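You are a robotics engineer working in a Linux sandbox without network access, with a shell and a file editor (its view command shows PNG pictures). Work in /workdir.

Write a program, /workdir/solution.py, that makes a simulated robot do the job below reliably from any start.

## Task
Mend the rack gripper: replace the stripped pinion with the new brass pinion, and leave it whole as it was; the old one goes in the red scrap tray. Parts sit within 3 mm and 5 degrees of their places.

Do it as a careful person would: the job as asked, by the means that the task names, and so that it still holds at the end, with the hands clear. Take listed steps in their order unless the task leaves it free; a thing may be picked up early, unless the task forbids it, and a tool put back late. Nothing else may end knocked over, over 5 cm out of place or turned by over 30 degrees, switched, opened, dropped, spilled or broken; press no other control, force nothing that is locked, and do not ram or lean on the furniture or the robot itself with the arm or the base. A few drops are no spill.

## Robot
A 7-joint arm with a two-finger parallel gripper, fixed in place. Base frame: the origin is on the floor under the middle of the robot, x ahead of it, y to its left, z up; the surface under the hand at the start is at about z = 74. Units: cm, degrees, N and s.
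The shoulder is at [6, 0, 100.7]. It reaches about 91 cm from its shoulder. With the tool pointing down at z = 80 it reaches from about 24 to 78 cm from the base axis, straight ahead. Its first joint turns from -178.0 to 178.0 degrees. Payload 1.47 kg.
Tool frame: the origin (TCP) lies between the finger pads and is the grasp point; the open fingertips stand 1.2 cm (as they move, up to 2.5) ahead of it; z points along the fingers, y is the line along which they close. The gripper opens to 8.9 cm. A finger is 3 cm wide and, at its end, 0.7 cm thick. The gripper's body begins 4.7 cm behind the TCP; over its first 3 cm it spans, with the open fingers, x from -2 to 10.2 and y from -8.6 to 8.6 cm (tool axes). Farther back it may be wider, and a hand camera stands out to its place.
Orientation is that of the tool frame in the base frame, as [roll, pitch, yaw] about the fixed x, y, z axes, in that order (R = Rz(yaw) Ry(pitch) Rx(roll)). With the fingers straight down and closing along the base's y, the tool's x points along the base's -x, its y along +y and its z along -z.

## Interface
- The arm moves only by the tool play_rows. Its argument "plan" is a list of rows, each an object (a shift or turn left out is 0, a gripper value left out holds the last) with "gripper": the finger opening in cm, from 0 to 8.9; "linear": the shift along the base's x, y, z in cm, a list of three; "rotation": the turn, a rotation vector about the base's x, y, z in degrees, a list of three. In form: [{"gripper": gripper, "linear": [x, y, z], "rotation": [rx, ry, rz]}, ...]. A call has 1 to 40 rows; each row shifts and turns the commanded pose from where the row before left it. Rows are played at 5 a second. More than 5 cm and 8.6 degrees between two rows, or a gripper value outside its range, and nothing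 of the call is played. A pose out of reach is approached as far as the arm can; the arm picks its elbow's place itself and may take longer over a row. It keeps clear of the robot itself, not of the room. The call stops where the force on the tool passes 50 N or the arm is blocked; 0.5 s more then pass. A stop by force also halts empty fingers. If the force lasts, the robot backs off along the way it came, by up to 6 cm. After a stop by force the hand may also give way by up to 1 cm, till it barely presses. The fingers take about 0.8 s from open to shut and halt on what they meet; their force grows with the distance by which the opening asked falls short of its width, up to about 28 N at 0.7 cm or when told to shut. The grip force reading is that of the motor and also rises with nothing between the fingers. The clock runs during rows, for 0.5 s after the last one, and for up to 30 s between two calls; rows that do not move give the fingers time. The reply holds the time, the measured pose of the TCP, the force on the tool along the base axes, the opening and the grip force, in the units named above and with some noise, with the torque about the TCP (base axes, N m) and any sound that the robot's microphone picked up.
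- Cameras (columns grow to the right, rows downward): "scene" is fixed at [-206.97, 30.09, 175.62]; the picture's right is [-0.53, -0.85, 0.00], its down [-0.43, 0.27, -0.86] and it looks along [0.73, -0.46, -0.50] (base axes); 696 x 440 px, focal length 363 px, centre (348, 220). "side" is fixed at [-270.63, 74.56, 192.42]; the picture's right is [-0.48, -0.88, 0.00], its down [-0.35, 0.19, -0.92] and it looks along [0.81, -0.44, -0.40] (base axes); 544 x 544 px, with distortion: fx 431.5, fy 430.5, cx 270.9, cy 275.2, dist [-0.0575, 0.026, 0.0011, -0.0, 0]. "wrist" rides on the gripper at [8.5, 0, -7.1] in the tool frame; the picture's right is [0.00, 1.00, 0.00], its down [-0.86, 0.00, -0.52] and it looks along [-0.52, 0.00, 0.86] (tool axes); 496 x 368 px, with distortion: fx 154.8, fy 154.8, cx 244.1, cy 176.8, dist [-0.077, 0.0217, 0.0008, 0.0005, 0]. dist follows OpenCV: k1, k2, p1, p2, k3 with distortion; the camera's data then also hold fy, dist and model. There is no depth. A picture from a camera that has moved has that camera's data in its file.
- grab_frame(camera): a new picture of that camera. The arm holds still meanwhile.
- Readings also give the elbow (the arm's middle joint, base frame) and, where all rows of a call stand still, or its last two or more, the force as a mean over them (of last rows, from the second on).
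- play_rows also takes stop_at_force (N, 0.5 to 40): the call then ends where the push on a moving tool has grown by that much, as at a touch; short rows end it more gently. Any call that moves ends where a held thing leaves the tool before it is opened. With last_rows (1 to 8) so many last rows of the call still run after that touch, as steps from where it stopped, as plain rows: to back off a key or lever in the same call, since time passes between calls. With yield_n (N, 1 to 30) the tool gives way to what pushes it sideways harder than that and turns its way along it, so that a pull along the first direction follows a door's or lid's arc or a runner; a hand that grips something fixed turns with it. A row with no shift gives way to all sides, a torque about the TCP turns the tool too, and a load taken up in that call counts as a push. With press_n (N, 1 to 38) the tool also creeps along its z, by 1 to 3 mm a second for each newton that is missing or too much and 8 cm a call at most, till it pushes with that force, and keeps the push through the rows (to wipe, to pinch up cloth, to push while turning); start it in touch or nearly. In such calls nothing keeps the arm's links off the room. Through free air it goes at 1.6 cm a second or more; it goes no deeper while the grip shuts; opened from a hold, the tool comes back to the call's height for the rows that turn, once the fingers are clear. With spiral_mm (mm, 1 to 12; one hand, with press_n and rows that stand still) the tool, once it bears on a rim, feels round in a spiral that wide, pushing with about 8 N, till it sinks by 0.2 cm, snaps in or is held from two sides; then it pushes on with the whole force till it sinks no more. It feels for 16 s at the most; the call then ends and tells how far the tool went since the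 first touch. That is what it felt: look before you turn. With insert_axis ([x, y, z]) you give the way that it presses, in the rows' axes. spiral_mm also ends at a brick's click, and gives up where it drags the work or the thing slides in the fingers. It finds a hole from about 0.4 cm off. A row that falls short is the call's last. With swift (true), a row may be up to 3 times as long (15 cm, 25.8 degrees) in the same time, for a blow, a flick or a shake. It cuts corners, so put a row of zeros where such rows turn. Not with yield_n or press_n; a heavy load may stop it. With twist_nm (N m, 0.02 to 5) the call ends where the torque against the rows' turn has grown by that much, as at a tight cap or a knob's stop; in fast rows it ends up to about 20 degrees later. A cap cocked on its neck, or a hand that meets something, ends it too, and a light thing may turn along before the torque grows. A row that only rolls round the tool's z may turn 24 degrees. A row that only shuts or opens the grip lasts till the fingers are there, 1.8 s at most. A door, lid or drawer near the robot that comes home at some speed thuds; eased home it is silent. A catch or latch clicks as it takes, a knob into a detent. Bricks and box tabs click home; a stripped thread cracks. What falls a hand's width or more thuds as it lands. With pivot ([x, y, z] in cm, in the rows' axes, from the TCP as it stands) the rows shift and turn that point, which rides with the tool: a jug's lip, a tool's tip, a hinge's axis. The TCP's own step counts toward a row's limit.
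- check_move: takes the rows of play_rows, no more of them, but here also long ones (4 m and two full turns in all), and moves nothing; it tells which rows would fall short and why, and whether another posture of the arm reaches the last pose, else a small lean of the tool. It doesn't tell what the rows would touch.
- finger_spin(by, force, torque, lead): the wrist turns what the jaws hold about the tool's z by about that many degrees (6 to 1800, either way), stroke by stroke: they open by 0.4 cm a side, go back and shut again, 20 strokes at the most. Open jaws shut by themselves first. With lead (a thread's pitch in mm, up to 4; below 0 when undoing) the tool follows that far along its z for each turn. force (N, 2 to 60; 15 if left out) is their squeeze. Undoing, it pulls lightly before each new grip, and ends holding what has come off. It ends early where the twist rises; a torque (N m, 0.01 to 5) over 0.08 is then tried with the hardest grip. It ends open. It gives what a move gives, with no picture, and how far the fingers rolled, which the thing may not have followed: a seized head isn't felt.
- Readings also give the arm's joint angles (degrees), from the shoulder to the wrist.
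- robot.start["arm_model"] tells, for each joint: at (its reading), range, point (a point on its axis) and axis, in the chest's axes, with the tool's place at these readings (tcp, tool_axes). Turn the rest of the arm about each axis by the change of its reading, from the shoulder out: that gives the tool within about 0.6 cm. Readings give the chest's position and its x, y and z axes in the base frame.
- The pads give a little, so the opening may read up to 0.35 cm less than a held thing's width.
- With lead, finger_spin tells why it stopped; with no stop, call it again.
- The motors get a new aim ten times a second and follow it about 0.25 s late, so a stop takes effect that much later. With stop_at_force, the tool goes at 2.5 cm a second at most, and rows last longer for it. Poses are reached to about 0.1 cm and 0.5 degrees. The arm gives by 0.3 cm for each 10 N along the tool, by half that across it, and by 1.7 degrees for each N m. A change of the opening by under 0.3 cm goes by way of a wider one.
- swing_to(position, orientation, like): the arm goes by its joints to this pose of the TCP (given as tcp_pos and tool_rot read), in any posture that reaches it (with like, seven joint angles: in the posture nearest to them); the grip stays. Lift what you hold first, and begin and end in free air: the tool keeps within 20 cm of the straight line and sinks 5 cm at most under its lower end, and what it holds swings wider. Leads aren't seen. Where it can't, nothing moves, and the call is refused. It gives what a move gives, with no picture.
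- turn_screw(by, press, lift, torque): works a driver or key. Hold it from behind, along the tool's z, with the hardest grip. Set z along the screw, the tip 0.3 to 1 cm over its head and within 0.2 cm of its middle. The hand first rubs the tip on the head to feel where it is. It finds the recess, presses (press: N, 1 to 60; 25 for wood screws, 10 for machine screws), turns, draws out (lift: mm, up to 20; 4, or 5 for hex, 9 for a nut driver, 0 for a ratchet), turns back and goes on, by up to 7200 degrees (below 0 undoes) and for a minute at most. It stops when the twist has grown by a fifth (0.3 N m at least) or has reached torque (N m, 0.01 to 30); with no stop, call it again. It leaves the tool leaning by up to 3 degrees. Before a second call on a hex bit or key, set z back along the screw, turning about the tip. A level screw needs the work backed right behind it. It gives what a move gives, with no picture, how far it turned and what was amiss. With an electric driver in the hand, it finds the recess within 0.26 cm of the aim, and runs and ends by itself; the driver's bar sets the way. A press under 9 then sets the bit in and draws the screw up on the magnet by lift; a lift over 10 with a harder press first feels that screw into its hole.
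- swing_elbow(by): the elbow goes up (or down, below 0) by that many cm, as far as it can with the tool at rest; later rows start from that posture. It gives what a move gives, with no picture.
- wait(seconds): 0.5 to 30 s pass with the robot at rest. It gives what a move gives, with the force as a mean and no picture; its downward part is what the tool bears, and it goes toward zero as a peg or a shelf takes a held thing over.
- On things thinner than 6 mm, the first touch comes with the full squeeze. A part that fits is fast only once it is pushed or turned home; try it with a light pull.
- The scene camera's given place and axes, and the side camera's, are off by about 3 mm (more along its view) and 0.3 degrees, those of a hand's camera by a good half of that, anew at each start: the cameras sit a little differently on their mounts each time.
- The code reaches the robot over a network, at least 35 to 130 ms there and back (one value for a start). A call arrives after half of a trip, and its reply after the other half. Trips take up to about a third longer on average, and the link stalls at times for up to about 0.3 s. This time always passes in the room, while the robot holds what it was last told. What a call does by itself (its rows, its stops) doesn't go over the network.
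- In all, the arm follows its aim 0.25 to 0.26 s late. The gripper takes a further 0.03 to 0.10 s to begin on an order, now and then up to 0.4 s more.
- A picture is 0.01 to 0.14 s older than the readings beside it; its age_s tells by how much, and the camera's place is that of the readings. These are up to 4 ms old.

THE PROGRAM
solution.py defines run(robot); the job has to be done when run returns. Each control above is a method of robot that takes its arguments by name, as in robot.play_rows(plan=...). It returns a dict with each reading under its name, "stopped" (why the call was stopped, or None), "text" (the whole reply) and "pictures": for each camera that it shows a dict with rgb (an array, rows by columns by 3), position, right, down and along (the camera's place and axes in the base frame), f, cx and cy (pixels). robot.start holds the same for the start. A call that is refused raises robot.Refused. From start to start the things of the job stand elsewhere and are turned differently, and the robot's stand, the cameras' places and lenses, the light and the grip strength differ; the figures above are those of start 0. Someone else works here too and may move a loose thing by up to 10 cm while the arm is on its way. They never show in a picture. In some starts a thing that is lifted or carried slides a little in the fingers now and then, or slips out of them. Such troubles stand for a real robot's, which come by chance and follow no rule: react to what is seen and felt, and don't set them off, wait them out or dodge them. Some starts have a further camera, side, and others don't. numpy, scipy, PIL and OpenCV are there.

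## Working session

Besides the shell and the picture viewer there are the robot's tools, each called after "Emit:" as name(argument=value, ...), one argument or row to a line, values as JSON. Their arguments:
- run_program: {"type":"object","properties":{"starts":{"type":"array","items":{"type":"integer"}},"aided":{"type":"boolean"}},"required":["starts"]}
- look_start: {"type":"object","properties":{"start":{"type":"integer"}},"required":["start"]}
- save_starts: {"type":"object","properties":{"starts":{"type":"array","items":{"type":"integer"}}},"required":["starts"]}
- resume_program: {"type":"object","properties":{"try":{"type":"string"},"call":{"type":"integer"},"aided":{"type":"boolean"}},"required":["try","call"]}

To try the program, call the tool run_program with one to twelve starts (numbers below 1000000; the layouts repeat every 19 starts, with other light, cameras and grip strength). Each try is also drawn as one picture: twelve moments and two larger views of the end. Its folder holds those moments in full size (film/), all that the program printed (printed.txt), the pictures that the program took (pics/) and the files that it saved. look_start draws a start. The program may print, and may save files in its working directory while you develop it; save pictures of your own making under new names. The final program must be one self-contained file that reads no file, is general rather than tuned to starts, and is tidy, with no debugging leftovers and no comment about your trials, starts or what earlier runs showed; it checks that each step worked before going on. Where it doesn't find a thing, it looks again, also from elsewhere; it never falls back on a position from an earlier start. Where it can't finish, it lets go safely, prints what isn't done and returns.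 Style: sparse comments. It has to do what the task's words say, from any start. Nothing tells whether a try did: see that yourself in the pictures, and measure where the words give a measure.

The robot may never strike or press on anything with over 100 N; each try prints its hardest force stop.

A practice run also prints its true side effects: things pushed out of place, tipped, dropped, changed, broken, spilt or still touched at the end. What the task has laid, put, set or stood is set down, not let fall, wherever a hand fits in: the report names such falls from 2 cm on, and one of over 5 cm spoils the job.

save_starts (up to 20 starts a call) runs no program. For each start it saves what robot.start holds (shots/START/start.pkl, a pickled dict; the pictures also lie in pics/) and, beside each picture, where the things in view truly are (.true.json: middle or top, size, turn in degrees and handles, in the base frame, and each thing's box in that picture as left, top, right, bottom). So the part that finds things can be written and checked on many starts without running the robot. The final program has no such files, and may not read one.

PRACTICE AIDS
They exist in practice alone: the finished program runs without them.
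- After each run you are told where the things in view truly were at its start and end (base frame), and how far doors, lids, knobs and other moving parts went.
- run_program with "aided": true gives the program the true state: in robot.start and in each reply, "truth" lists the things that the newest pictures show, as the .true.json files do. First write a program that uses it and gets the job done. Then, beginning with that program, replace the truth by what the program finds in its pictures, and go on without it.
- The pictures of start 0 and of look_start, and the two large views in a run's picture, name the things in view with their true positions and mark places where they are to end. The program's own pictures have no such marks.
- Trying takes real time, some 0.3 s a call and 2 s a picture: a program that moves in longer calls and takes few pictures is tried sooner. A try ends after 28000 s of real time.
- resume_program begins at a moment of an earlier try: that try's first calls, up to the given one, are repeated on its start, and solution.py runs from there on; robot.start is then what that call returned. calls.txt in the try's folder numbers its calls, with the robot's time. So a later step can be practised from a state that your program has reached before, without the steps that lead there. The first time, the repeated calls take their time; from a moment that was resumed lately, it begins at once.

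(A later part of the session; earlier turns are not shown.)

View /workdir/tmp/a.png

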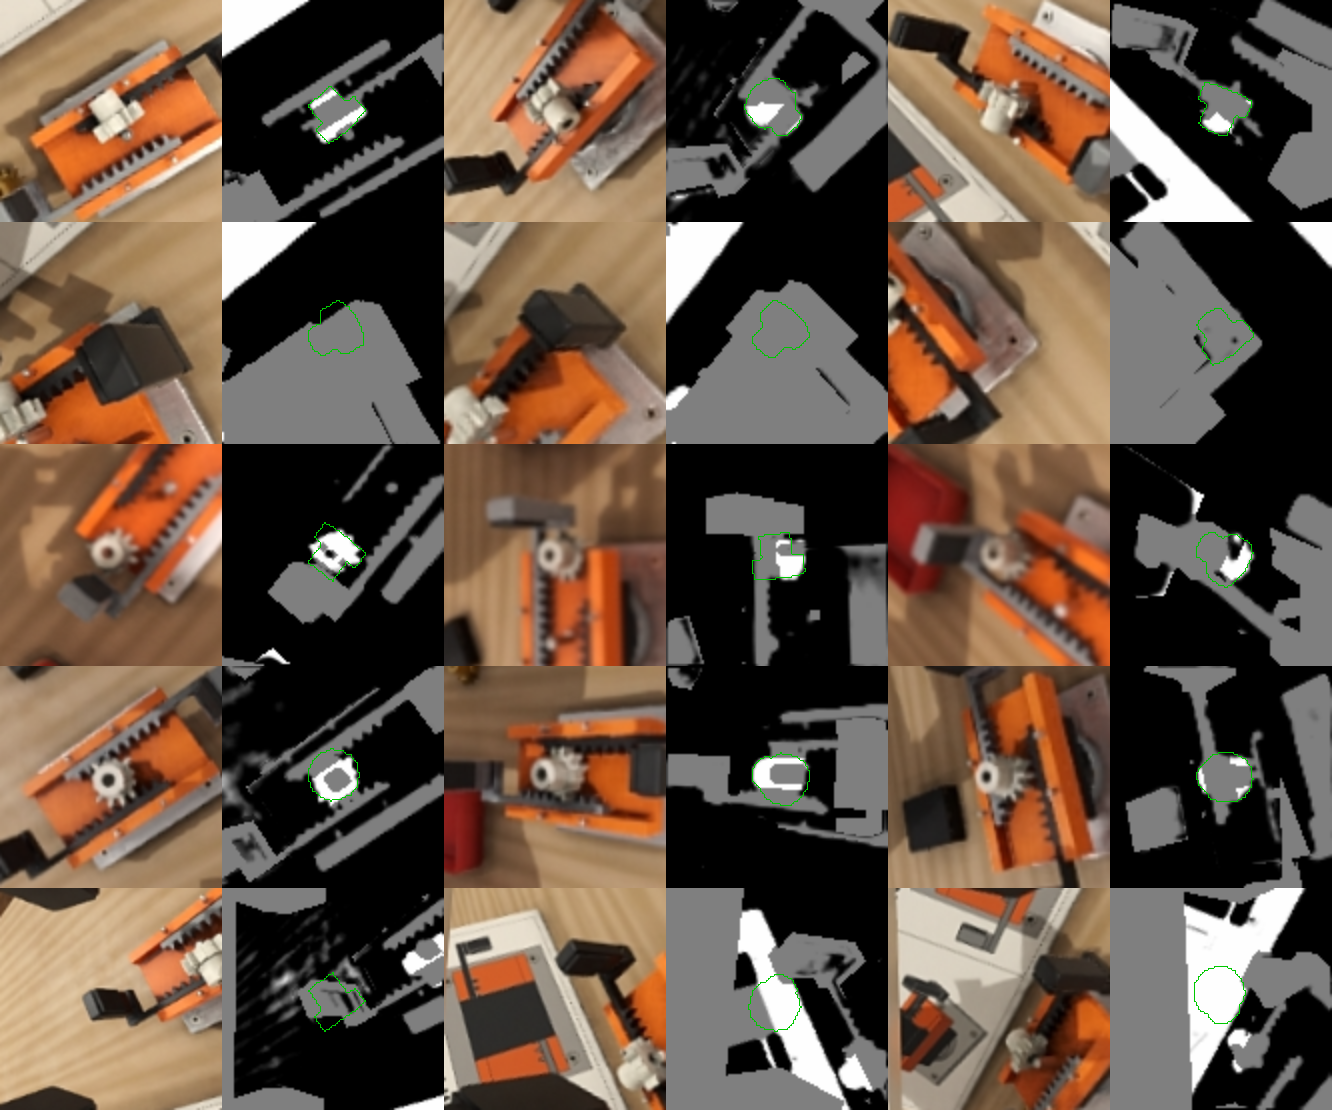

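```bash
cd /workdir && wc -l src/*.py && cat build.sh && cat src/a_geo.py src/b_view.py
```

```text
  207 src/a_geo.py
  210 src/b_view.py
  243 src/c_find.py
  193 src/d_arm.py
  561 src/e_job.py
   74 src/z_dev.py
 1488 total
#!/bin/bash
cd /workdir; cat src/[a-y]_*.py > core.py
if [ "$1" = dev ]; then cat core.py src/z_dev.py | sed "s/^_DROPS = {}/_DROPS = dict($2)/" > solution.py; elif [ "$1" = final ]; then cp core.py solution.py; fi
"""Replace the stripped pinion of the rack gripper. Lengths are in cm, angles in degrees."""
from collections import namedtuple
from itertools import product

import cv2
import numpy as np
from scipy import ndimage
from scipy.spatial.transform import Rotation

UP = np.array([0.0, 0.0, 1.0])
SHOULDER = np.array([6.0, 0.0, 100.7])
CAMERA = np.array([8.5, 0.0, -7.1])
CAMERA_AXES = Rotation.from_euler('xz', [-31.13, 90], degrees=True).as_matrix()
TABLE_ABOUT = 74.0

# Heights over the table, and the sizes of the loose parts.
FLOOR, WALL, TRAY_FLOOR = 4.6, 5.5, 0.4
COVER_HEIGHT, COVER_WIDTH, PINION_HEIGHT, HUB_WIDTH = 1.6, 5.3, 2.0, 1.5

# How much wider than a part the fingers open, and the height of free travel over everything on the table.
SLACK, HIGH = 1.35, 32.0


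def along(angle):
    return np.array([np.cos(np.radians(angle)), np.sin(np.radians(angle)), 0.0])


def at(point, z):
    return np.array([point[0], point[1], z], float)


def apart(a, b):
    return float(np.hypot(a[0] - b[0], a[1] - b[1]))


def wrap(angle, period=360):
    return (angle + period / 2) % period - period / 2


def ramp(x, low, high):
    return np.clip((x - low) / (high - low), 0, 1)


def level_grid(centre, half, step):
    line = np.arange(-round(half / step), round(half / step) + 1) * step
    return centre + np.stack(np.broadcast_arrays(line, line[:, None], 0.0), -1)


def turned(yaw, tip=0.0, spin=0.0):
    return Rotation.from_euler('ZYZ', [yaw, tip, spin], degrees=True).as_matrix()


def tool_axes(heading, tilt=0.0):
    """Fingers down and tilted toward the heading; the camera rides on the side away from it."""
    return turned(heading, 180 - tilt)


def tip_reach(opening):
    return float(np.interp(opening, [2.8, 4, 5.3, 7, 8.9], [2.5, 2.4, 2.2, 1.85, 1.2]))


def box(colour, x0, x1, y0, y1, z0, z1):
    return colour, np.array([x0, y0, z0], float), np.array([x1, y1, z1], float)


def both(colour, x0, x1, y0, y1, z0, z1):
    """A box and its twin half a turn round."""
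    return [box(colour, x0, x1, y0, y1, z0, z1), box(colour, -x1, -x0, -y1, -y0, z0, z1)]


def cover_boxes(z):
    return [box('dark', -2.2, 2.2, -2.65, 2.65, z + 1.3, z + COVER_HEIGHT)] + \
        both('dark', -2.2, 2.2, 2.0, 2.65, z, z + 1.3)


def hand_boxes(opening):
    y, tip = opening / 2, tip_reach(opening)
    return [box('hand', -2, 4, -6, 6, -8, -4.4)] + both('hand', -1.6, 1.6, y - .05, y + .9, -1, tip + .1) + \
        both('hand', -1.6, 1.6, y - .05, y + 1.4, -2, .6) + both('hand', -1.8, 1.8, y - .05, y + 1.9, -5, -1.5) + \
        both('hand', -1.8, 1.8, y, y + 4.8, -6, -2.9)


HOUSING = [box('orange', -4.55, 4.55, -2.63, 2.63, 3.9, FLOOR), *both('orange', -4.55, 4.55, 1.98, 2.63, FLOOR, WALL),
           *both('rack', -2.1, 6.9, 1.4, 1.95, FLOOR, 5.45), *both('rack', -2.0, 3.8, 1.1, 1.4, FLOOR, 5.45),
           *both('rack', 5.4, 7.0, -1.0, 1.95, FLOOR, 6.2), *both('rack', 5.4, 7.0, -1.0, 1.0, FLOOR, 9.6),
           box('motor', -3.0, 3.0, -3.0, 3.0, 0, 3.9), box('plate', -5.0, 5.0, -4.0, 4.0, 0, 0.6)]
CLOSED_HOUSING = HOUSING + cover_boxes(WALL)
PINS = [box('pin', -0.3, 0.3, -0.3, 0.3, FLOOR, 6.4), *both('pin', 1.2, 1.8, 2.15, 2.5, WALL, 6.1),
        *both('pin', -1.8, -1.2, 2.15, 2.5, WALL, 6.1)]
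COVER = cover_boxes(0)
TRAY = [box('red', -6, 6, -4.5, 4.5, 0, TRAY_FLOOR)] + both('red', -6, 6, 4.0, 4.5, 0, 2.8) + \
    both('red', 5.5, 6, -4.5, 4.5, 0, 2.8)


class Body:
    """Boxes at a place; the origin is the middle of the underside."""

    def __init__(self, boxes, origin, yaw=0.0, axes=None):
        self.boxes, self.origin, self.yaw = boxes, np.array(origin, float), float(yaw)
        self.axes = turned(yaw) if axes is None else axes
        self.low, self.high = (np.array([b[i] for b in boxes]).reshape(-1, 3) for i in (1, 2))

    def local(self, points):
        return (points - self.origin) @ self.axes

    def world(self, points):
        return points @ self.axes.T + self.origin

    def distance(self, points):
        p = self.local(points)[..., None, :]
        beyond = np.maximum(self.low - p, p - self.high)
        return (np.linalg.norm(np.maximum(beyond, 0), axis=-1) + np.minimum(beyond.max(-1), 0)).min(-1)

    def cast(self, eye, points):
        """Where each ray from the eye enters each box, as a share of the way to its point."""
        start = self.local(eye)
        ray = (self.local(points) - start)[:, None, :] + 1e-9
        a, b = (self.low - start) / ray, (self.high - start) / ray
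        enter, leave = np.minimum(a, b).max(-1), np.maximum(a, b).min(-1)
        return np.where((enter < leave) & (enter > 0), enter, np.inf)


def first_hit(bodies, eye, points):
    """Colour of the box that each ray meets first, and the share of the way at which it does."""
    depth = np.hstack([np.full((len(points), 1), 1e6)] + [body.cast(eye, points) for body in bodies])
    return np.array(['none'] + [b[0] for body in bodies for b in body.boxes])[depth.argmin(1)], depth.min(1)


def disc(radius, z0, z1):
    return np.array([radius * along(a) + z * UP for a in range(0, 360, 24) for z in (z0, z1)])


class Part:
    """A loose part, made of convex hulls about its middle, and how it lay when last seen."""
    hulls = rests = spins = ()

    def __init__(self, name, colour):
        self.name, self.colour, self.points = name, colour, np.vstack(self.hulls)
        self.centre, self.axes, self.fallen, self.last = None, np.eye(3), False, None

    def stand(self, base, yaw=0.0):
        self.centre, self.axes, self.fallen = base + self.points[:, 2].max() * UP, turned(yaw), False

    def lose(self):
        self.last = self.last if self.centre is None else self.centre
        self.centre, self.fallen = None, True

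    @property
    def base(self):
        return self.centre - self.points[:, 2].max() * self.axes[:, 2]

    @property
    def yaw(self):
        return float(np.degrees(np.arctan2(self.axes[1, 0], self.axes[0, 0])))

    @property
    def body(self):
        return Body([('dark', self.points.min(0), self.points.max(0))], self.centre, axes=self.axes)

    def width(self, heading):
        return float(np.ptp(self.points @ self.axes.T @ along(heading + 90)))

    def skew(self, axis, heading):
        """Angle between one of the part's axes and the line along which the fingers close."""
        return np.degrees(np.arccos(min(1.0, abs(self.axes[:, axis] @ along(heading + 90)))))

    def righting(self, heading, tilt):
        """The tilt at which a hand that took it thus sets it down upright, or a quarter turn nearer to that."""
        up = self.axes[:, 2]
        lean = wrap(np.degrees(np.arctan2(up @ along(heading), up[2])) + 30) - 30
        goal = tilt + max(lean, -90)
        return goal if self.skew(2, heading) > 70 and -61 < goal < 31 else tilt


class Cover(Part):
    hulls = [np.array(list(product(*(np.linspace(a, b, 2 + int((b - a) / 1.4)) for a, b in zip(low, high)))))
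             for _, low, high in cover_boxes(-COVER_HEIGHT / 2)]
    rests = (0, 0), (180, 0), (90, 0), (90, 90)
    spins = range(0, 180, 20)
    size, grip_width, grip_height, symmetry = 2.0, COVER_WIDTH, 2.5, 180

    def grips(self):
        """Ways to hold it: heading, how poor a hold that is, width, the point held and how deep at most."""
        for axis, flaw in ((1, 0.0), (0, 0.6), (2, 0.6)):
            square = np.degrees(np.arctan2(self.axes[1, axis], self.axes[0, axis])) + 90
            for heading in square + np.array([0, 15, -15, 180, 195, 165]):
                skew = self.skew(axis, heading)
                if skew < 45:
                    yield heading, flaw + 0.05 * skew, self.width(heading), self.centre + 0.6 * UP, 1.8


class Pinion(Part):
    hulls = [disc(1.25, -1.0, -0.2), disc(HUB_WIDTH / 2, -0.2, 1.0)]
    rests = (0, 0), (180, 0), (90, 0), (118, 0)
    spins = (0,)
    size, grip_width, grip_height, symmetry = 1.0, HUB_WIDTH, 3.55, 30

    def grips(self):
        axis = self.axes[:, 2]
        for heading in np.degrees(np.arctan2(axis[1], axis[0])) + np.arange(0, 360, 15):
            skew = self.skew(2, heading)
            width = max(self.width(heading) + 0.2, 2.6)
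            yield heading, 0.04 * min(90 - skew, 20 + skew), width, self.centre - 0.6 * axis, 1.5
            if axis[2] > 0.9:
                yield heading, 0.04 * (90 - skew), HUB_WIDTH, self.centre + 0.7 * axis, 0.6


class Camera:
    """What all wrist pictures share: the errors of the given camera pose and the colour of the table."""

    def __init__(self):
        self.mount, self.drift = np.zeros(6), np.zeros(6)
        self.rows, self.errors = [np.eye(3, 6)], [np.zeros((3, 2))]
        self.wood = np.array([0.16, 0.24])
        self.balanced = False

    def compare(self, eye, given, tcp, axes):
        """The camera is rigid on the hand, so whatever of its pose does not turn with the hand is an error."""
        turn = Rotation.from_matrix(given @ (axes @ CAMERA_AXES).T).as_rotvec(degrees=True)
        self.rows.append(np.hstack([axes, np.eye(3)]))
        self.errors.append(np.stack([eye - tcp - axes @ CAMERA, turn], 1))
        self.drift = np.linalg.lstsq(np.vstack(self.rows), np.vstack(self.errors), rcond=None)[0][3:].T.ravel()

    def balance(self, red, yellow, bright):
        wood = self.wood
        for radius in (0.12, 0.08, 0.06, 0.05):
            near = (np.hypot(red - wood[0], yellow - wood[1]) < radius) & (bright > 120)
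            if near.sum() < 5000:
                return
            wood = np.array([np.median(red[near]), np.median(yellow[near])])
        self.wood, self.balanced = wood, True


class View:
    def __init__(self, camera, picture, tcp, axes, opening):
        self.camera, self.picture = camera, picture
        self.hand = Body(hand_boxes(opening), tcp, axes=axes)
        self.rgb = picture['rgb'].astype(np.float32)
        self.given = np.stack([picture[k] for k in ('right', 'down', 'along')], 1).astype(float)
        camera.compare(picture['position'], self.given, tcp, axes)
        self.maps = self.classify()

    def classify(self):
        smooth = cv2.GaussianBlur(self.rgb, (0, 0), 0.6)
        log = np.log(smooth + 5)
        red, yellow, bright = log[..., 0] - log[..., 1], log[..., 1] - log[..., 2], smooth.max(2)
        if not self.camera.balanced:
            self.camera.balance(red[:280], yellow[:280], bright[:280])
        red, yellow = red - np.float32(self.camera.wood[0]), yellow - np.float32(self.camera.wood[1])
        plain = ramp(yellow, -0.04, -0.12) * ramp(red, 0.15, 0.0)
        warm = np.maximum(ramp(red, -0.16, -0.08) * ramp(bright, 25, 45), ramp(bright, 235, 250))
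        brass = warm * ramp(yellow - red, 0.08, 0.26) * ramp(red, 0.6, 0.45)
        return {
            'orange': ramp(red, 0.2, 0.45) * ramp(yellow, 0.1, 0.3) * ramp(bright, 35, 60),
            'red': ramp(red, 0.35, 0.7) * ramp(yellow, 0.25, 0.1),
            'dark': np.maximum(plain * ramp(bright, 135, 85), ramp(bright, 45, 25)),
            'pale': np.maximum(plain * ramp(yellow + 0.4 * red, -0.09, -0.15) * (0.5 + ramp(bright, 50, 90) / 2),
                               ramp(bright, 45, 25) / 2),
            'untinted': ramp(red, 0.28, 0.1),
            'brass': brass,
            'yellow': np.maximum(brass, warm * ramp(yellow, 0.1, 0.32)),
            'wood': ramp(yellow, -0.12, -0.07) * ramp(red, -0.11, -0.07) * ramp(red, 0.24, 0.16)
            * ramp(yellow - red, -0.12, -0.06) * ramp(yellow - red, 0.24, 0.16) * ramp(bright, 40, 55),
            'glare': ramp(smooth[..., 1], 185, 215),
            'light': log[..., :2].mean(2),
        }

    def pose(self, mount=None):
        mount = self.camera.mount if mount is None else mount
        drift = self.camera.drift
        undo, lean = Rotation.from_rotvec([-drift[3:], mount[3:]], degrees=True).as_matrix()
        return self.picture['position'] - drift[:3] + self.given @ mount[:3], undo @ self.given @ lean

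    @property
    def eye(self):
        return self.pose()[0]

    def project(self, points, mount=None):
        eye, axes = self.pose(mount)
        p = (points - eye) @ axes
        depth = np.maximum(p[..., 2], 1e-3)
        x, y = np.clip(p[..., 0] / depth, -3, 3), np.clip(p[..., 1] / depth, -3, 3)
        pic = self.picture
        k1, k2, p1, p2, k3 = pic.get('dist', np.zeros(5))
        r = x * x + y * y
        scale = 1 + r * (k1 + r * (k2 + r * k3))
        return np.stack([pic['cx'] + pic['f'] * (x * scale + 2 * p1 * x * y + p2 * (r + 2 * x * x)),
                         pic['cy'] + pic.get('fy', pic['f']) * (y * scale + 2 * p2 * x * y + p1 * (r + 2 * y * y))], -1)

    def inside(self, pixels, margin=2):
        rows, columns = self.rgb.shape[:2]
        x, y = pixels[..., 0], pixels[..., 1]
        return (x > margin) & (x < columns - 1 - margin) & (y > margin) & (y < 0.76 * rows)

    def visible(self, points):
        flat = points.reshape(-1, 3)
        pixels = self.project(flat)
        seen = self.inside(pixels)
        low = seen & (pixels[:, 1] > self.picture['cy'] - 10)
        seen[low] = self.hand.cast(self.eye, flat[low]).min(1) > 1
        return seen.reshape(points.shape[:-1])

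    def read(self, image, pixels):
        image = self.maps[image] if isinstance(image, str) else image
        q = pixels.reshape(-1, pixels.shape[-2], 2).astype(np.float32)
        values = cv2.remap(image, q, None, cv2.INTER_LINEAR, borderMode=cv2.BORDER_REPLICATE)
        return values.reshape(pixels.shape[:-1] + image.shape[2:])

    def sample(self, name, points):
        return self.read(name, self.project(points))

    def evidence(self, colour, points, bodies):
        """From -1 to 1 on a grid of points: whether a part of this colour is there, among the known bodies."""
        hit, share = (a.reshape(points.shape[:2]) for a in first_hit(bodies, self.eye, points.reshape(-1, 3)))
        hidden = (1 - share) * np.linalg.norm(points - self.eye, axis=-1) > 1.2
        if colour == 'brass':
            alike, seen, sure = hit != 'none', self.sample('yellow', points), self.sample('brass', points)
            doubtful = sure - (1 - sure) * (1 - 0.75 * seen)
        else:
            alike, seen = ~np.isin(hit, ('none', 'orange', 'red')), self.sample(colour, points)
            if colour == 'pale':
                seen = np.where(ndimage.binary_erosion(hit != 'none'), self.sample('untinted', points), seen)
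            doubtful = seen - 1
        value = np.where(ndimage.binary_dilation(alike, iterations=2), doubtful, 2 * seen - 1)
        if colour != 'dark':
            value = np.where(value < 0, value * (1 - self.sample('glare', points)), value)
        return (self.visible(points) * ~hidden * value).astype('f')


def outline(body, view, colours, others=()):
    """Points, directions and outward normals (body frame) of the outline that the view should show."""
    eye, found = body.local(view.eye), []
    for colour, low, high in body.boxes:
        if colour not in colours:
            continue
        for axis in range(3):
            j, k = (axis + 1) % 3, (axis + 2) % 3
            steps = np.arange(low[axis] + 0.2, high[axis] - 0.15, 0.25)
            for sj, sk in ((-1, -1), (-1, 1), (1, -1), (1, 1)):
                p = np.zeros((len(steps), 3))
                p[:, axis], p[:, j], p[:, k] = steps, high[j] if sj > 0 else low[j], high[k] if sk > 0 else low[k]
                if not len(p) or (sj * (eye[j] - p[0, j]) > 0) == (sk * (eye[k] - p[0, k]) > 0):
                    continue
                out = np.cross(np.eye(3)[axis], eye - p[0])
                out *= np.sign(sj * out[j] + sk * out[k]) / np.linalg.norm(out)
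                found += [(colour, q, np.eye(3)[axis], out) for q in p]
    colour, point, tangent, out = (np.array(x) for x in zip(*found))
    bodies = [body, view.hand, *others]
    keep = view.inside(view.project(body.world(point)), 5)
    for shift in (0.03, 0.2):
        keep &= first_hit(bodies, view.eye, body.world(point - shift * out))[0] == colour
        beyond = first_hit(bodies, view.eye, body.world(point + shift * out))[0]
        keep &= (beyond != colour) & (beyond != 'hand') & ((colour != 'dark') | ~np.isin(beyond, ('rack', 'motor')))
    return colour[keep], point[keep], tangent[keep], out[keep]


def trace(body, view, edges, reach):
    """Look across each outline point for the step out of its colour."""
    colour, point, tangent, out = edges
    pixel = view.project(body.world(point))
    run = view.project(body.world(point + 0.05 * tangent)) - pixel
    normal = run[:, ::-1] * [1, -1] / np.linalg.norm(run, axis=1)[:, None]
    normal *= np.sign(((view.project(body.world(point + 0.05 * out)) - pixel) * normal).sum(1))[:, None]
    steps = np.arange(-reach - 2.5, reach + 2.6, 0.25)
    lines = pixel[:, None] + steps[None, :, None] * normal[:, None]
    member = np.zeros(lines.shape[:2])
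    for name in set(colour):
        member[colour == name] = view.read(name, lines[colour == name])
    slope = np.linalg.norm(ndimage.gaussian_filter1d(view.read(view.rgb, lines), 2.5, axis=1, order=1), axis=2) * 4
    drop = np.clip(member[:, :-16] - member[:, 16:], 0, 1)
    slope, steps = slope[:, 8:-8], steps[8:-8]
    peak = np.zeros(slope.shape, bool)
    peak[:, 1:-1] = (slope[:, 1:-1] >= slope[:, :-2]) & (slope[:, 1:-1] > slope[:, 2:])
    best = (peak * slope * drop / (1 + (steps / reach) ** 2)).argmax(1).clip(1, len(steps) - 2)
    rows = np.arange(len(best))
    before, top, after = (slope[rows, best + i] for i in (-1, 0, 1))
    shift = steps[best] + 0.125 * (after - before) / np.maximum(2 * top - before - after, 1e-6)
    good = peak[rows, best] & (drop[rows, best] > 0.3) & (top > 4)
    return point[good], (pixel + shift[:, None] * normal)[good], normal[good]


def fit(body, views, colours, free=(5, 5, 0.01, 30), calibrate=False, reaches=(6, 3, 2), others=()):
    """Fit a body's outline to views. Gives the body and the share of its outline that was met.

    free is how far x, y, z and yaw may be off; calibrate also fits the camera's mount."""
    camera, first, share = views[0].camera, body, 0.0
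    spread = np.r_[free, 0.3, np.array([0.2, 0.2, 0.3, 0.3, 0.3, 0.3]) * (1 if calibrate else 1e-4)]
    prior = np.r_[np.zeros(5), np.zeros(6) if calibrate else camera.mount]
    x = np.r_[np.zeros(5), camera.mount]

    def placed(x):
        return Body(first.boxes, first.origin + x[:3], first.yaw + x[3])

    def misses(x, traces):
        body = placed(x)
        return np.concatenate([((view.project(body.world(p), x[5:]) - q) * n).sum(1) + x[4]
                               for view, (p, q, n) in traces])

    for reach in reaches:
        outlines = [(view, outline(body, view, colours, others)) for view in views]
        outlines = [(view, edges) for view, edges in outlines if len(edges[0]) > 3]
        traces = [(view, trace(body, view, edges, reach)) for view, edges in outlines]
        if sum(len(t[0]) for _, t in traces) < 10:
            return first, 0.0
        for _ in range(6):
            miss = misses(x, traces)
            slopes = np.stack([(misses(x + 1e-3 * e, traces) - miss) / 1e-3 for e in np.eye(11)], 1)
            weight = 1 / (1 + (miss / (reach / 5)) ** 2) / 0.6 ** 2
            x -= np.linalg.solve(slopes.T * weight @ slopes + np.diag(spread ** -2.0),
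                                 slopes.T * weight @ miss + (x - prior) / spread ** 2)
        body = placed(x)
        if calibrate:
            camera.mount = x[5:].copy()
        share = (np.abs(misses(x, traces)) < 0.9).sum() / sum(len(edges[0]) for _, edges in outlines)
    return body, share
```

```bash
cd /workdir && cat src/c_find.py
```

```text
class Sheet:
    """The colour classes of some views, laid flat on a level grid."""

    def __init__(self, views, centre, half, step):
        self.views, self.step, self.layers = views, step, {}
        line = np.arange(-half, half + step / 2, step)
        self.x, self.y = np.meshgrid(centre[0] + line, centre[1] + line)

    def layer(self, name, z):
        if (name, z) not in self.layers:
            points = np.stack([self.x, self.y, np.full(self.x.shape, z)], -1)
            total, weight = np.zeros(self.x.shape), np.zeros(self.x.shape)
            for view in self.views:
                ray = view.eye - points
                w = view.visible(points) * (ray[..., 2] / np.linalg.norm(ray, axis=-1)) ** 6
                total, weight = total + w * view.sample(name, points), weight + w
            seen = weight > 1e-2
            self.layers[name, z] = (seen * total / np.maximum(weight, 1e-2)).astype('f'), seen.astype('f')
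        return self.layers[name, z]

    def mean(self, name, z, shape, size, yaw=0.0, least=0.6):
        """Mean of a class over a shape, for each place of it; unseen parts count as 0 below a least share."""
        line = np.arange(-int(size / self.step), int(size / self.step) + 1) * self.step
        x, y = np.meshgrid(line, line)
        c, s, _ = along(yaw)
        kernel = shape(c * x + s * y, c * y - s * x).astype('f')
        total, seen = (cv2.filter2D(a, -1, kernel / kernel.sum(), borderType=cv2.BORDER_CONSTANT)
                       for a in self.layer(name, z))
        return np.clip(total / np.maximum(seen, least), 0, 1)

    def peaks(self, score, z, yaws=(0.0,), gap=4.0, count=4):
        scores = np.array([score(yaw) for yaw in yaws])
        best, found = scores.max(0), []
        for _ in range(count):
            i = np.unravel_index(best.argmax(), best.shape)
            found.append((float(best[i]), np.array([self.x[i], self.y[i], z]), yaws[scores[:, i[0], i[1]].argmax()]))
            best = np.where(np.hypot(self.x - self.x[i], self.y - self.y[i]) < gap, -1, best)
        return found


def ring(inner, outer):
    return lambda u, v: (np.hypot(u, v) >= inner) & (np.hypot(u, v) <= outer)


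def patch(u0, u1, v0, v1):
    return lambda u, v: (u >= u0) & (u <= u1) & (v >= v0) & (v <= v1)


def border(u_half, v_half, width):
    def shape(u, v):
        beyond = np.maximum(abs(u) - u_half, abs(v) - v_half)
        return (beyond >= 0) & (beyond <= width)
    return shape


def find_housing(view, table):
    """The real gripper stands on bare wood, unlike its pictures in the leaflet."""
    sheet = Sheet([view], view.eye, 40, 0.5)
    wood = sheet.mean('wood', table, ring(9, 13), 13)

    def score(yaw):
        ends = [sheet.mean('orange', table + 5, patch(2.5, 4.5, -2.6, 1), 6, yaw + half) for half in (0, 180)]
        cover = sheet.mean('dark', table + WALL + COVER_HEIGHT, patch(-2, 2, -2.4, 2.4), 4, yaw, 0.9)
        return np.sqrt(ends[0] * ends[1]) * cover * ramp(wood, 0.1, 0.6)

    best, merit = None, 0.06
    for value, place, yaw in sheet.peaks(score, table, range(0, 180, 10), gap=6, count=3):
        for turn in (0, -15, 15) if value > merit else ():
            body, share = fit(Body(CLOSED_HOUSING, place, yaw + turn), [view], ('orange', 'dark'), reaches=(4, 3, 2, 2))
            if share > 0.35 and value * share > merit:
                best, merit = body, value * share
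    return best


def find_tray(views, centre, half, table):
    sheet = Sheet(views, centre, half, 0.5)

    def score(yaw):
        return (sheet.mean('red', table + 2, patch(-5.5, 5.5, -4, 4), 8, yaw, 0.5)
                - sheet.mean('red', table + 2, border(6.5, 5, 1.5), 11, yaw, 0.3))

    value, place, yaw = sheet.peaks(score, table, range(0, 180, 10), count=1)[0]
    if value > 0.6:
        return fit(Body(TRAY, place, yaw), views, ('red',), reaches=(6, 4, 3))[0]


def find_covers(views, centre, half, z):
    sheet = Sheet(views, centre, half, 0.3)

    def score(yaw):
        return (sheet.mean('dark', z + 1.2, patch(-2, 2, -2.45, 2.45), 4, yaw, 0.8)
                * (1 - sheet.mean('dark', z + 1.2, border(2.6, 3.05, 0.9), 6, yaw, 0.3))
                * ramp(sheet.mean('wood', z, border(3.2, 3.6, 1.5), 8, yaw, 0.3), 0.05, 0.5))

    return [Body(COVER, place, yaw) for value, place, yaw in sheet.peaks(score, z, range(0, 180, 10)) if value > 0.45]


def find_pinions(views, centre, half, z):
    sheet = Sheet(views, centre, half, 0.25)

    def score(_):
        return ((sheet.mean('brass', z + 1, ring(0, 1.1), 2) - sheet.mean('brass', z + 1, ring(2, 3), 3, least=0.3))
                * ramp(sheet.mean('wood', z, ring(2, 3.5), 4, least=0.3), 0.0, 0.4))

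    return [place for value, place, _ in sheet.peaks(score, z, gap=3) if value > 0.12]


def circles(centres, radii, count=24, z=0.0):
    spokes = np.stack([along(a) for a in np.arange(count) * 360 / count])
    return np.asarray(centres)[..., None, None, :] + np.array(radii)[:, None, None] * spokes + z * UP


def find_bore(view, guess, reach=0.6):
    """Middle of the dark bore in the bright end of a hub, at the guess's height, and its contrast."""
    best, contrast = np.array(guess, float), 0.0
    for half, step in ((reach, reach / 10), (0.08, 0.02)):
        centres = level_grid(best, half, step).reshape(-1, 3)
        bore = view.sample('light', circles(centres, (0.1, 0.22))).mean(1)
        face = view.sample('light', circles(centres, (0.45, 0.58))).mean(1)
        score = np.sqrt(np.abs(face - bore)) * np.sign(face - bore)
        score = score.mean(1)
        best, contrast = centres[score.argmax()], float(np.sign(score.max()) * score.max() ** 2)
    return best, contrast


def tooth_phase(view, base):
    """Direction of a tooth of the pinion standing at base, and how clearly twelve teeth show."""
    profile = view.sample('light', circles(base, (1.05, 1.15, 1.25), 144, 0.8)).mean(0)
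    profile -= ndimage.uniform_filter1d(profile, 12, mode='wrap')
    wave = (profile * np.exp(2j * np.pi * np.arange(144) / 12)).mean()
    return np.degrees(np.angle(wave)) / 12, float(abs(wave) * np.sqrt(2) / (profile.std() + 1e-6))


def pinion_on(shaft, views):
    """How clearly the teeth of an upright pinion show round the shaft, their direction, and how high it rides."""
    found = []
    for rise in np.arange(-0.1, 1.15, 0.1):
        phases, clarities = zip(*(tooth_phase(view, shaft + rise * UP) for view in views))
        found.append((np.mean(clarities), phases[0], max(rise, 0.0)))
    return max(found)


def find_blobs(part, view, bench, bodies, near, reach):
    """Places on the table, or on the housing (the first body), where the view shows a blob like the part.

    The clearest and nearest come first."""
    found, housing = [], bodies[0]
    for rise, half, step in ((1.0, 45, 0.4), (WALL + 0.7, 9, 0.15)):
        points = level_grid(housing.origin + rise * UP, half, step)
        borne = bench.lookup(bench.on_table, points, 0) if rise < WALL else housing.distance(points) < 2
        evidence = np.maximum(view.evidence(part.colour, points, bodies), 0)
        middle, round_it = (ndimage.gaussian_filter(evidence, k * part.size / step) for k in (0.6, 2.0))
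        score = borne * (middle - 1.5 * round_it) * (np.linalg.norm(points - near, axis=-1) < reach)
        peak = (score == ndimage.maximum_filter(score, int(4 / step))) & (score > (0.12 if rise < WALL else 0.04))
        found += list(zip(score[peak], points[peak]))
    return [place for _, place in sorted(found, key=lambda f: -f[0] / (1 + (apart(f[1], near) / 15) ** 2))]


class Silhouettes:
    """The evidence for a part round a place, for each view on a pane square to its line of sight."""
    STEP, HALF = 0.1, 55

    def __init__(self, part, views, place, bodies):
        self.part, self.place, self.panes = part, place, []
        grid = level_grid(np.zeros(3), self.HALF * self.STEP, self.STEP)
        for view in views:
            ray = place - view.eye
            frame = turned(*np.degrees([np.arctan2(ray[1], ray[0]), np.arctan2(np.hypot(*ray[:2]), ray[2])]))
            self.panes.append((view.eye, frame, view.evidence(part.colour, place + grid @ frame.T, bodies)))

    def pixels(self, points, eye, frame):
        p = (points - eye) @ frame
        return p[:, :2] / p[:, 2:] * ((self.place - eye) @ frame[:, 2] / self.STEP) + self.HALF

    def middle(self, table):
        line = np.arange(-4, 4.1, 0.3)
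        points = at(self.place, table) + np.array(list(product(line, line, np.arange(0.8, 9, 0.3))))
        votes = sum(ndimage.map_coordinates(ndimage.gaussian_filter(evidence, 0.6 * self.part.size / self.STEP),
                                            self.pixels(points, eye, frame).T[::-1], order=1, cval=-1)
                    for eye, frame, evidence in self.panes)
        return points[votes.argmax()]

    def masks(self, centre, axes):
        for eye, frame, evidence in self.panes:
            mask = np.zeros(evidence.shape, np.uint8)
            for hull in self.part.hulls:
                corners = np.int32(8 * self.pixels(centre + hull @ axes.T, eye, frame))
                cv2.fillConvexPoly(mask, cv2.convexHull(corners), 1, shift=3)
            yield mask, evidence

    def score(self, centre, axes):
        return float(sum(np.vdot(mask, evidence) for mask, evidence in self.masks(centre, axes)))

    def quality(self, centre, axes):
        """Share of the silhouettes that is filled, less the share of their surroundings that is."""
        masks = list(self.masks(centre, axes))
        spill = [evidence[cv2.dilate(mask, np.ones((19, 19))) > cv2.dilate(mask, np.ones((7, 7)))]
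                 for mask, evidence in masks]
        weight = sum(np.vdot(mask, 0.2 + 0.8 * np.abs(evidence)) for mask, evidence in masks) + 1
        spill = np.maximum(np.concatenate(spill), 0)
        return self.score(centre, axes) / weight - 2 * spill.sum() / (spill.size + 1)

    def climb(self, poses, spread, keep, flaw=None):
        """Shake the best poses into a closer fit; spread holds the shifts and turns along the three axes."""
        def better(best, pose):
            value = self.score(*pose)
            if flaw and value > best[0]:
                value -= flaw(*pose)
            return (value, *pose) if value > best[0] else best

        chance, scored = np.random.default_rng(0), [better([-np.inf], pose) for pose in poses]
        for count, size, rounds in ((keep, 1.0, 30), (keep // 3 + 1, 0.5, 60), (1, 0.2, 120)):
            scored = sorted(scored, key=lambda s: -s[0])[:count]
            for i in range(len(scored)):
                for step in chance.normal(size=(rounds, 6)) * (chance.random((rounds, 6)) < 0.6) * spread * size:
                    turn = Rotation.from_rotvec(step[3:], degrees=True).as_matrix()
                    scored[i] = better(scored[i], (scored[i][1] + step[:3], turn @ scored[i][2]))
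        return scored[0]


def find_pose(part, views, guess, table, bodies):
    """Middle and axes of a part near the guess, and how well they fit. Only beside a body can it lie askew."""
    def flaw(centre, axes):
        points = centre + part.points @ axes.T
        gap = min(points[:, 2].min() - table, *(body.distance(points).min() for body in near))
        return 1000 * part.size * max(-0.1 - gap, gap - 0.3 * part.size, 0)

    middle = Silhouettes(part, views, guess, bodies).middle(table)
    shapes, found = Silhouettes(part, views, middle, bodies), []
    near = [body for body in bodies if body.distance(middle) < 2 * part.size + 0.5]
    for tip, spin in part.rests:
        attitudes = [turned(yaw, tip, spin) for yaw in range(0, 360, 15)]
        place = at(middle, table - (part.points @ attitudes[0][2]).min())
        found.append(shapes.climb([(place, axes) for axes in attitudes], [0.3, 0.3, 0, 0, 0, 10], 6))
    if near:
        attitudes = [turned(yaw, tip, spin) for tip in range(0, 181, 20) for spin in part.spins
                     for yaw in np.linspace(0, 360, 1 + int(17 * along(tip)[1]), endpoint=False)]
        value, centre, axes = shapes.climb([(middle, axes) for axes in attitudes], [0.3] * 3 + [10] * 3, 24, flaw)
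        found.append((value - 0.05 * abs(value), centre, axes))
    _, centre, axes = max(found, key=lambda f: f[0])
    return centre, axes, shapes.quality(centre, axes)
```

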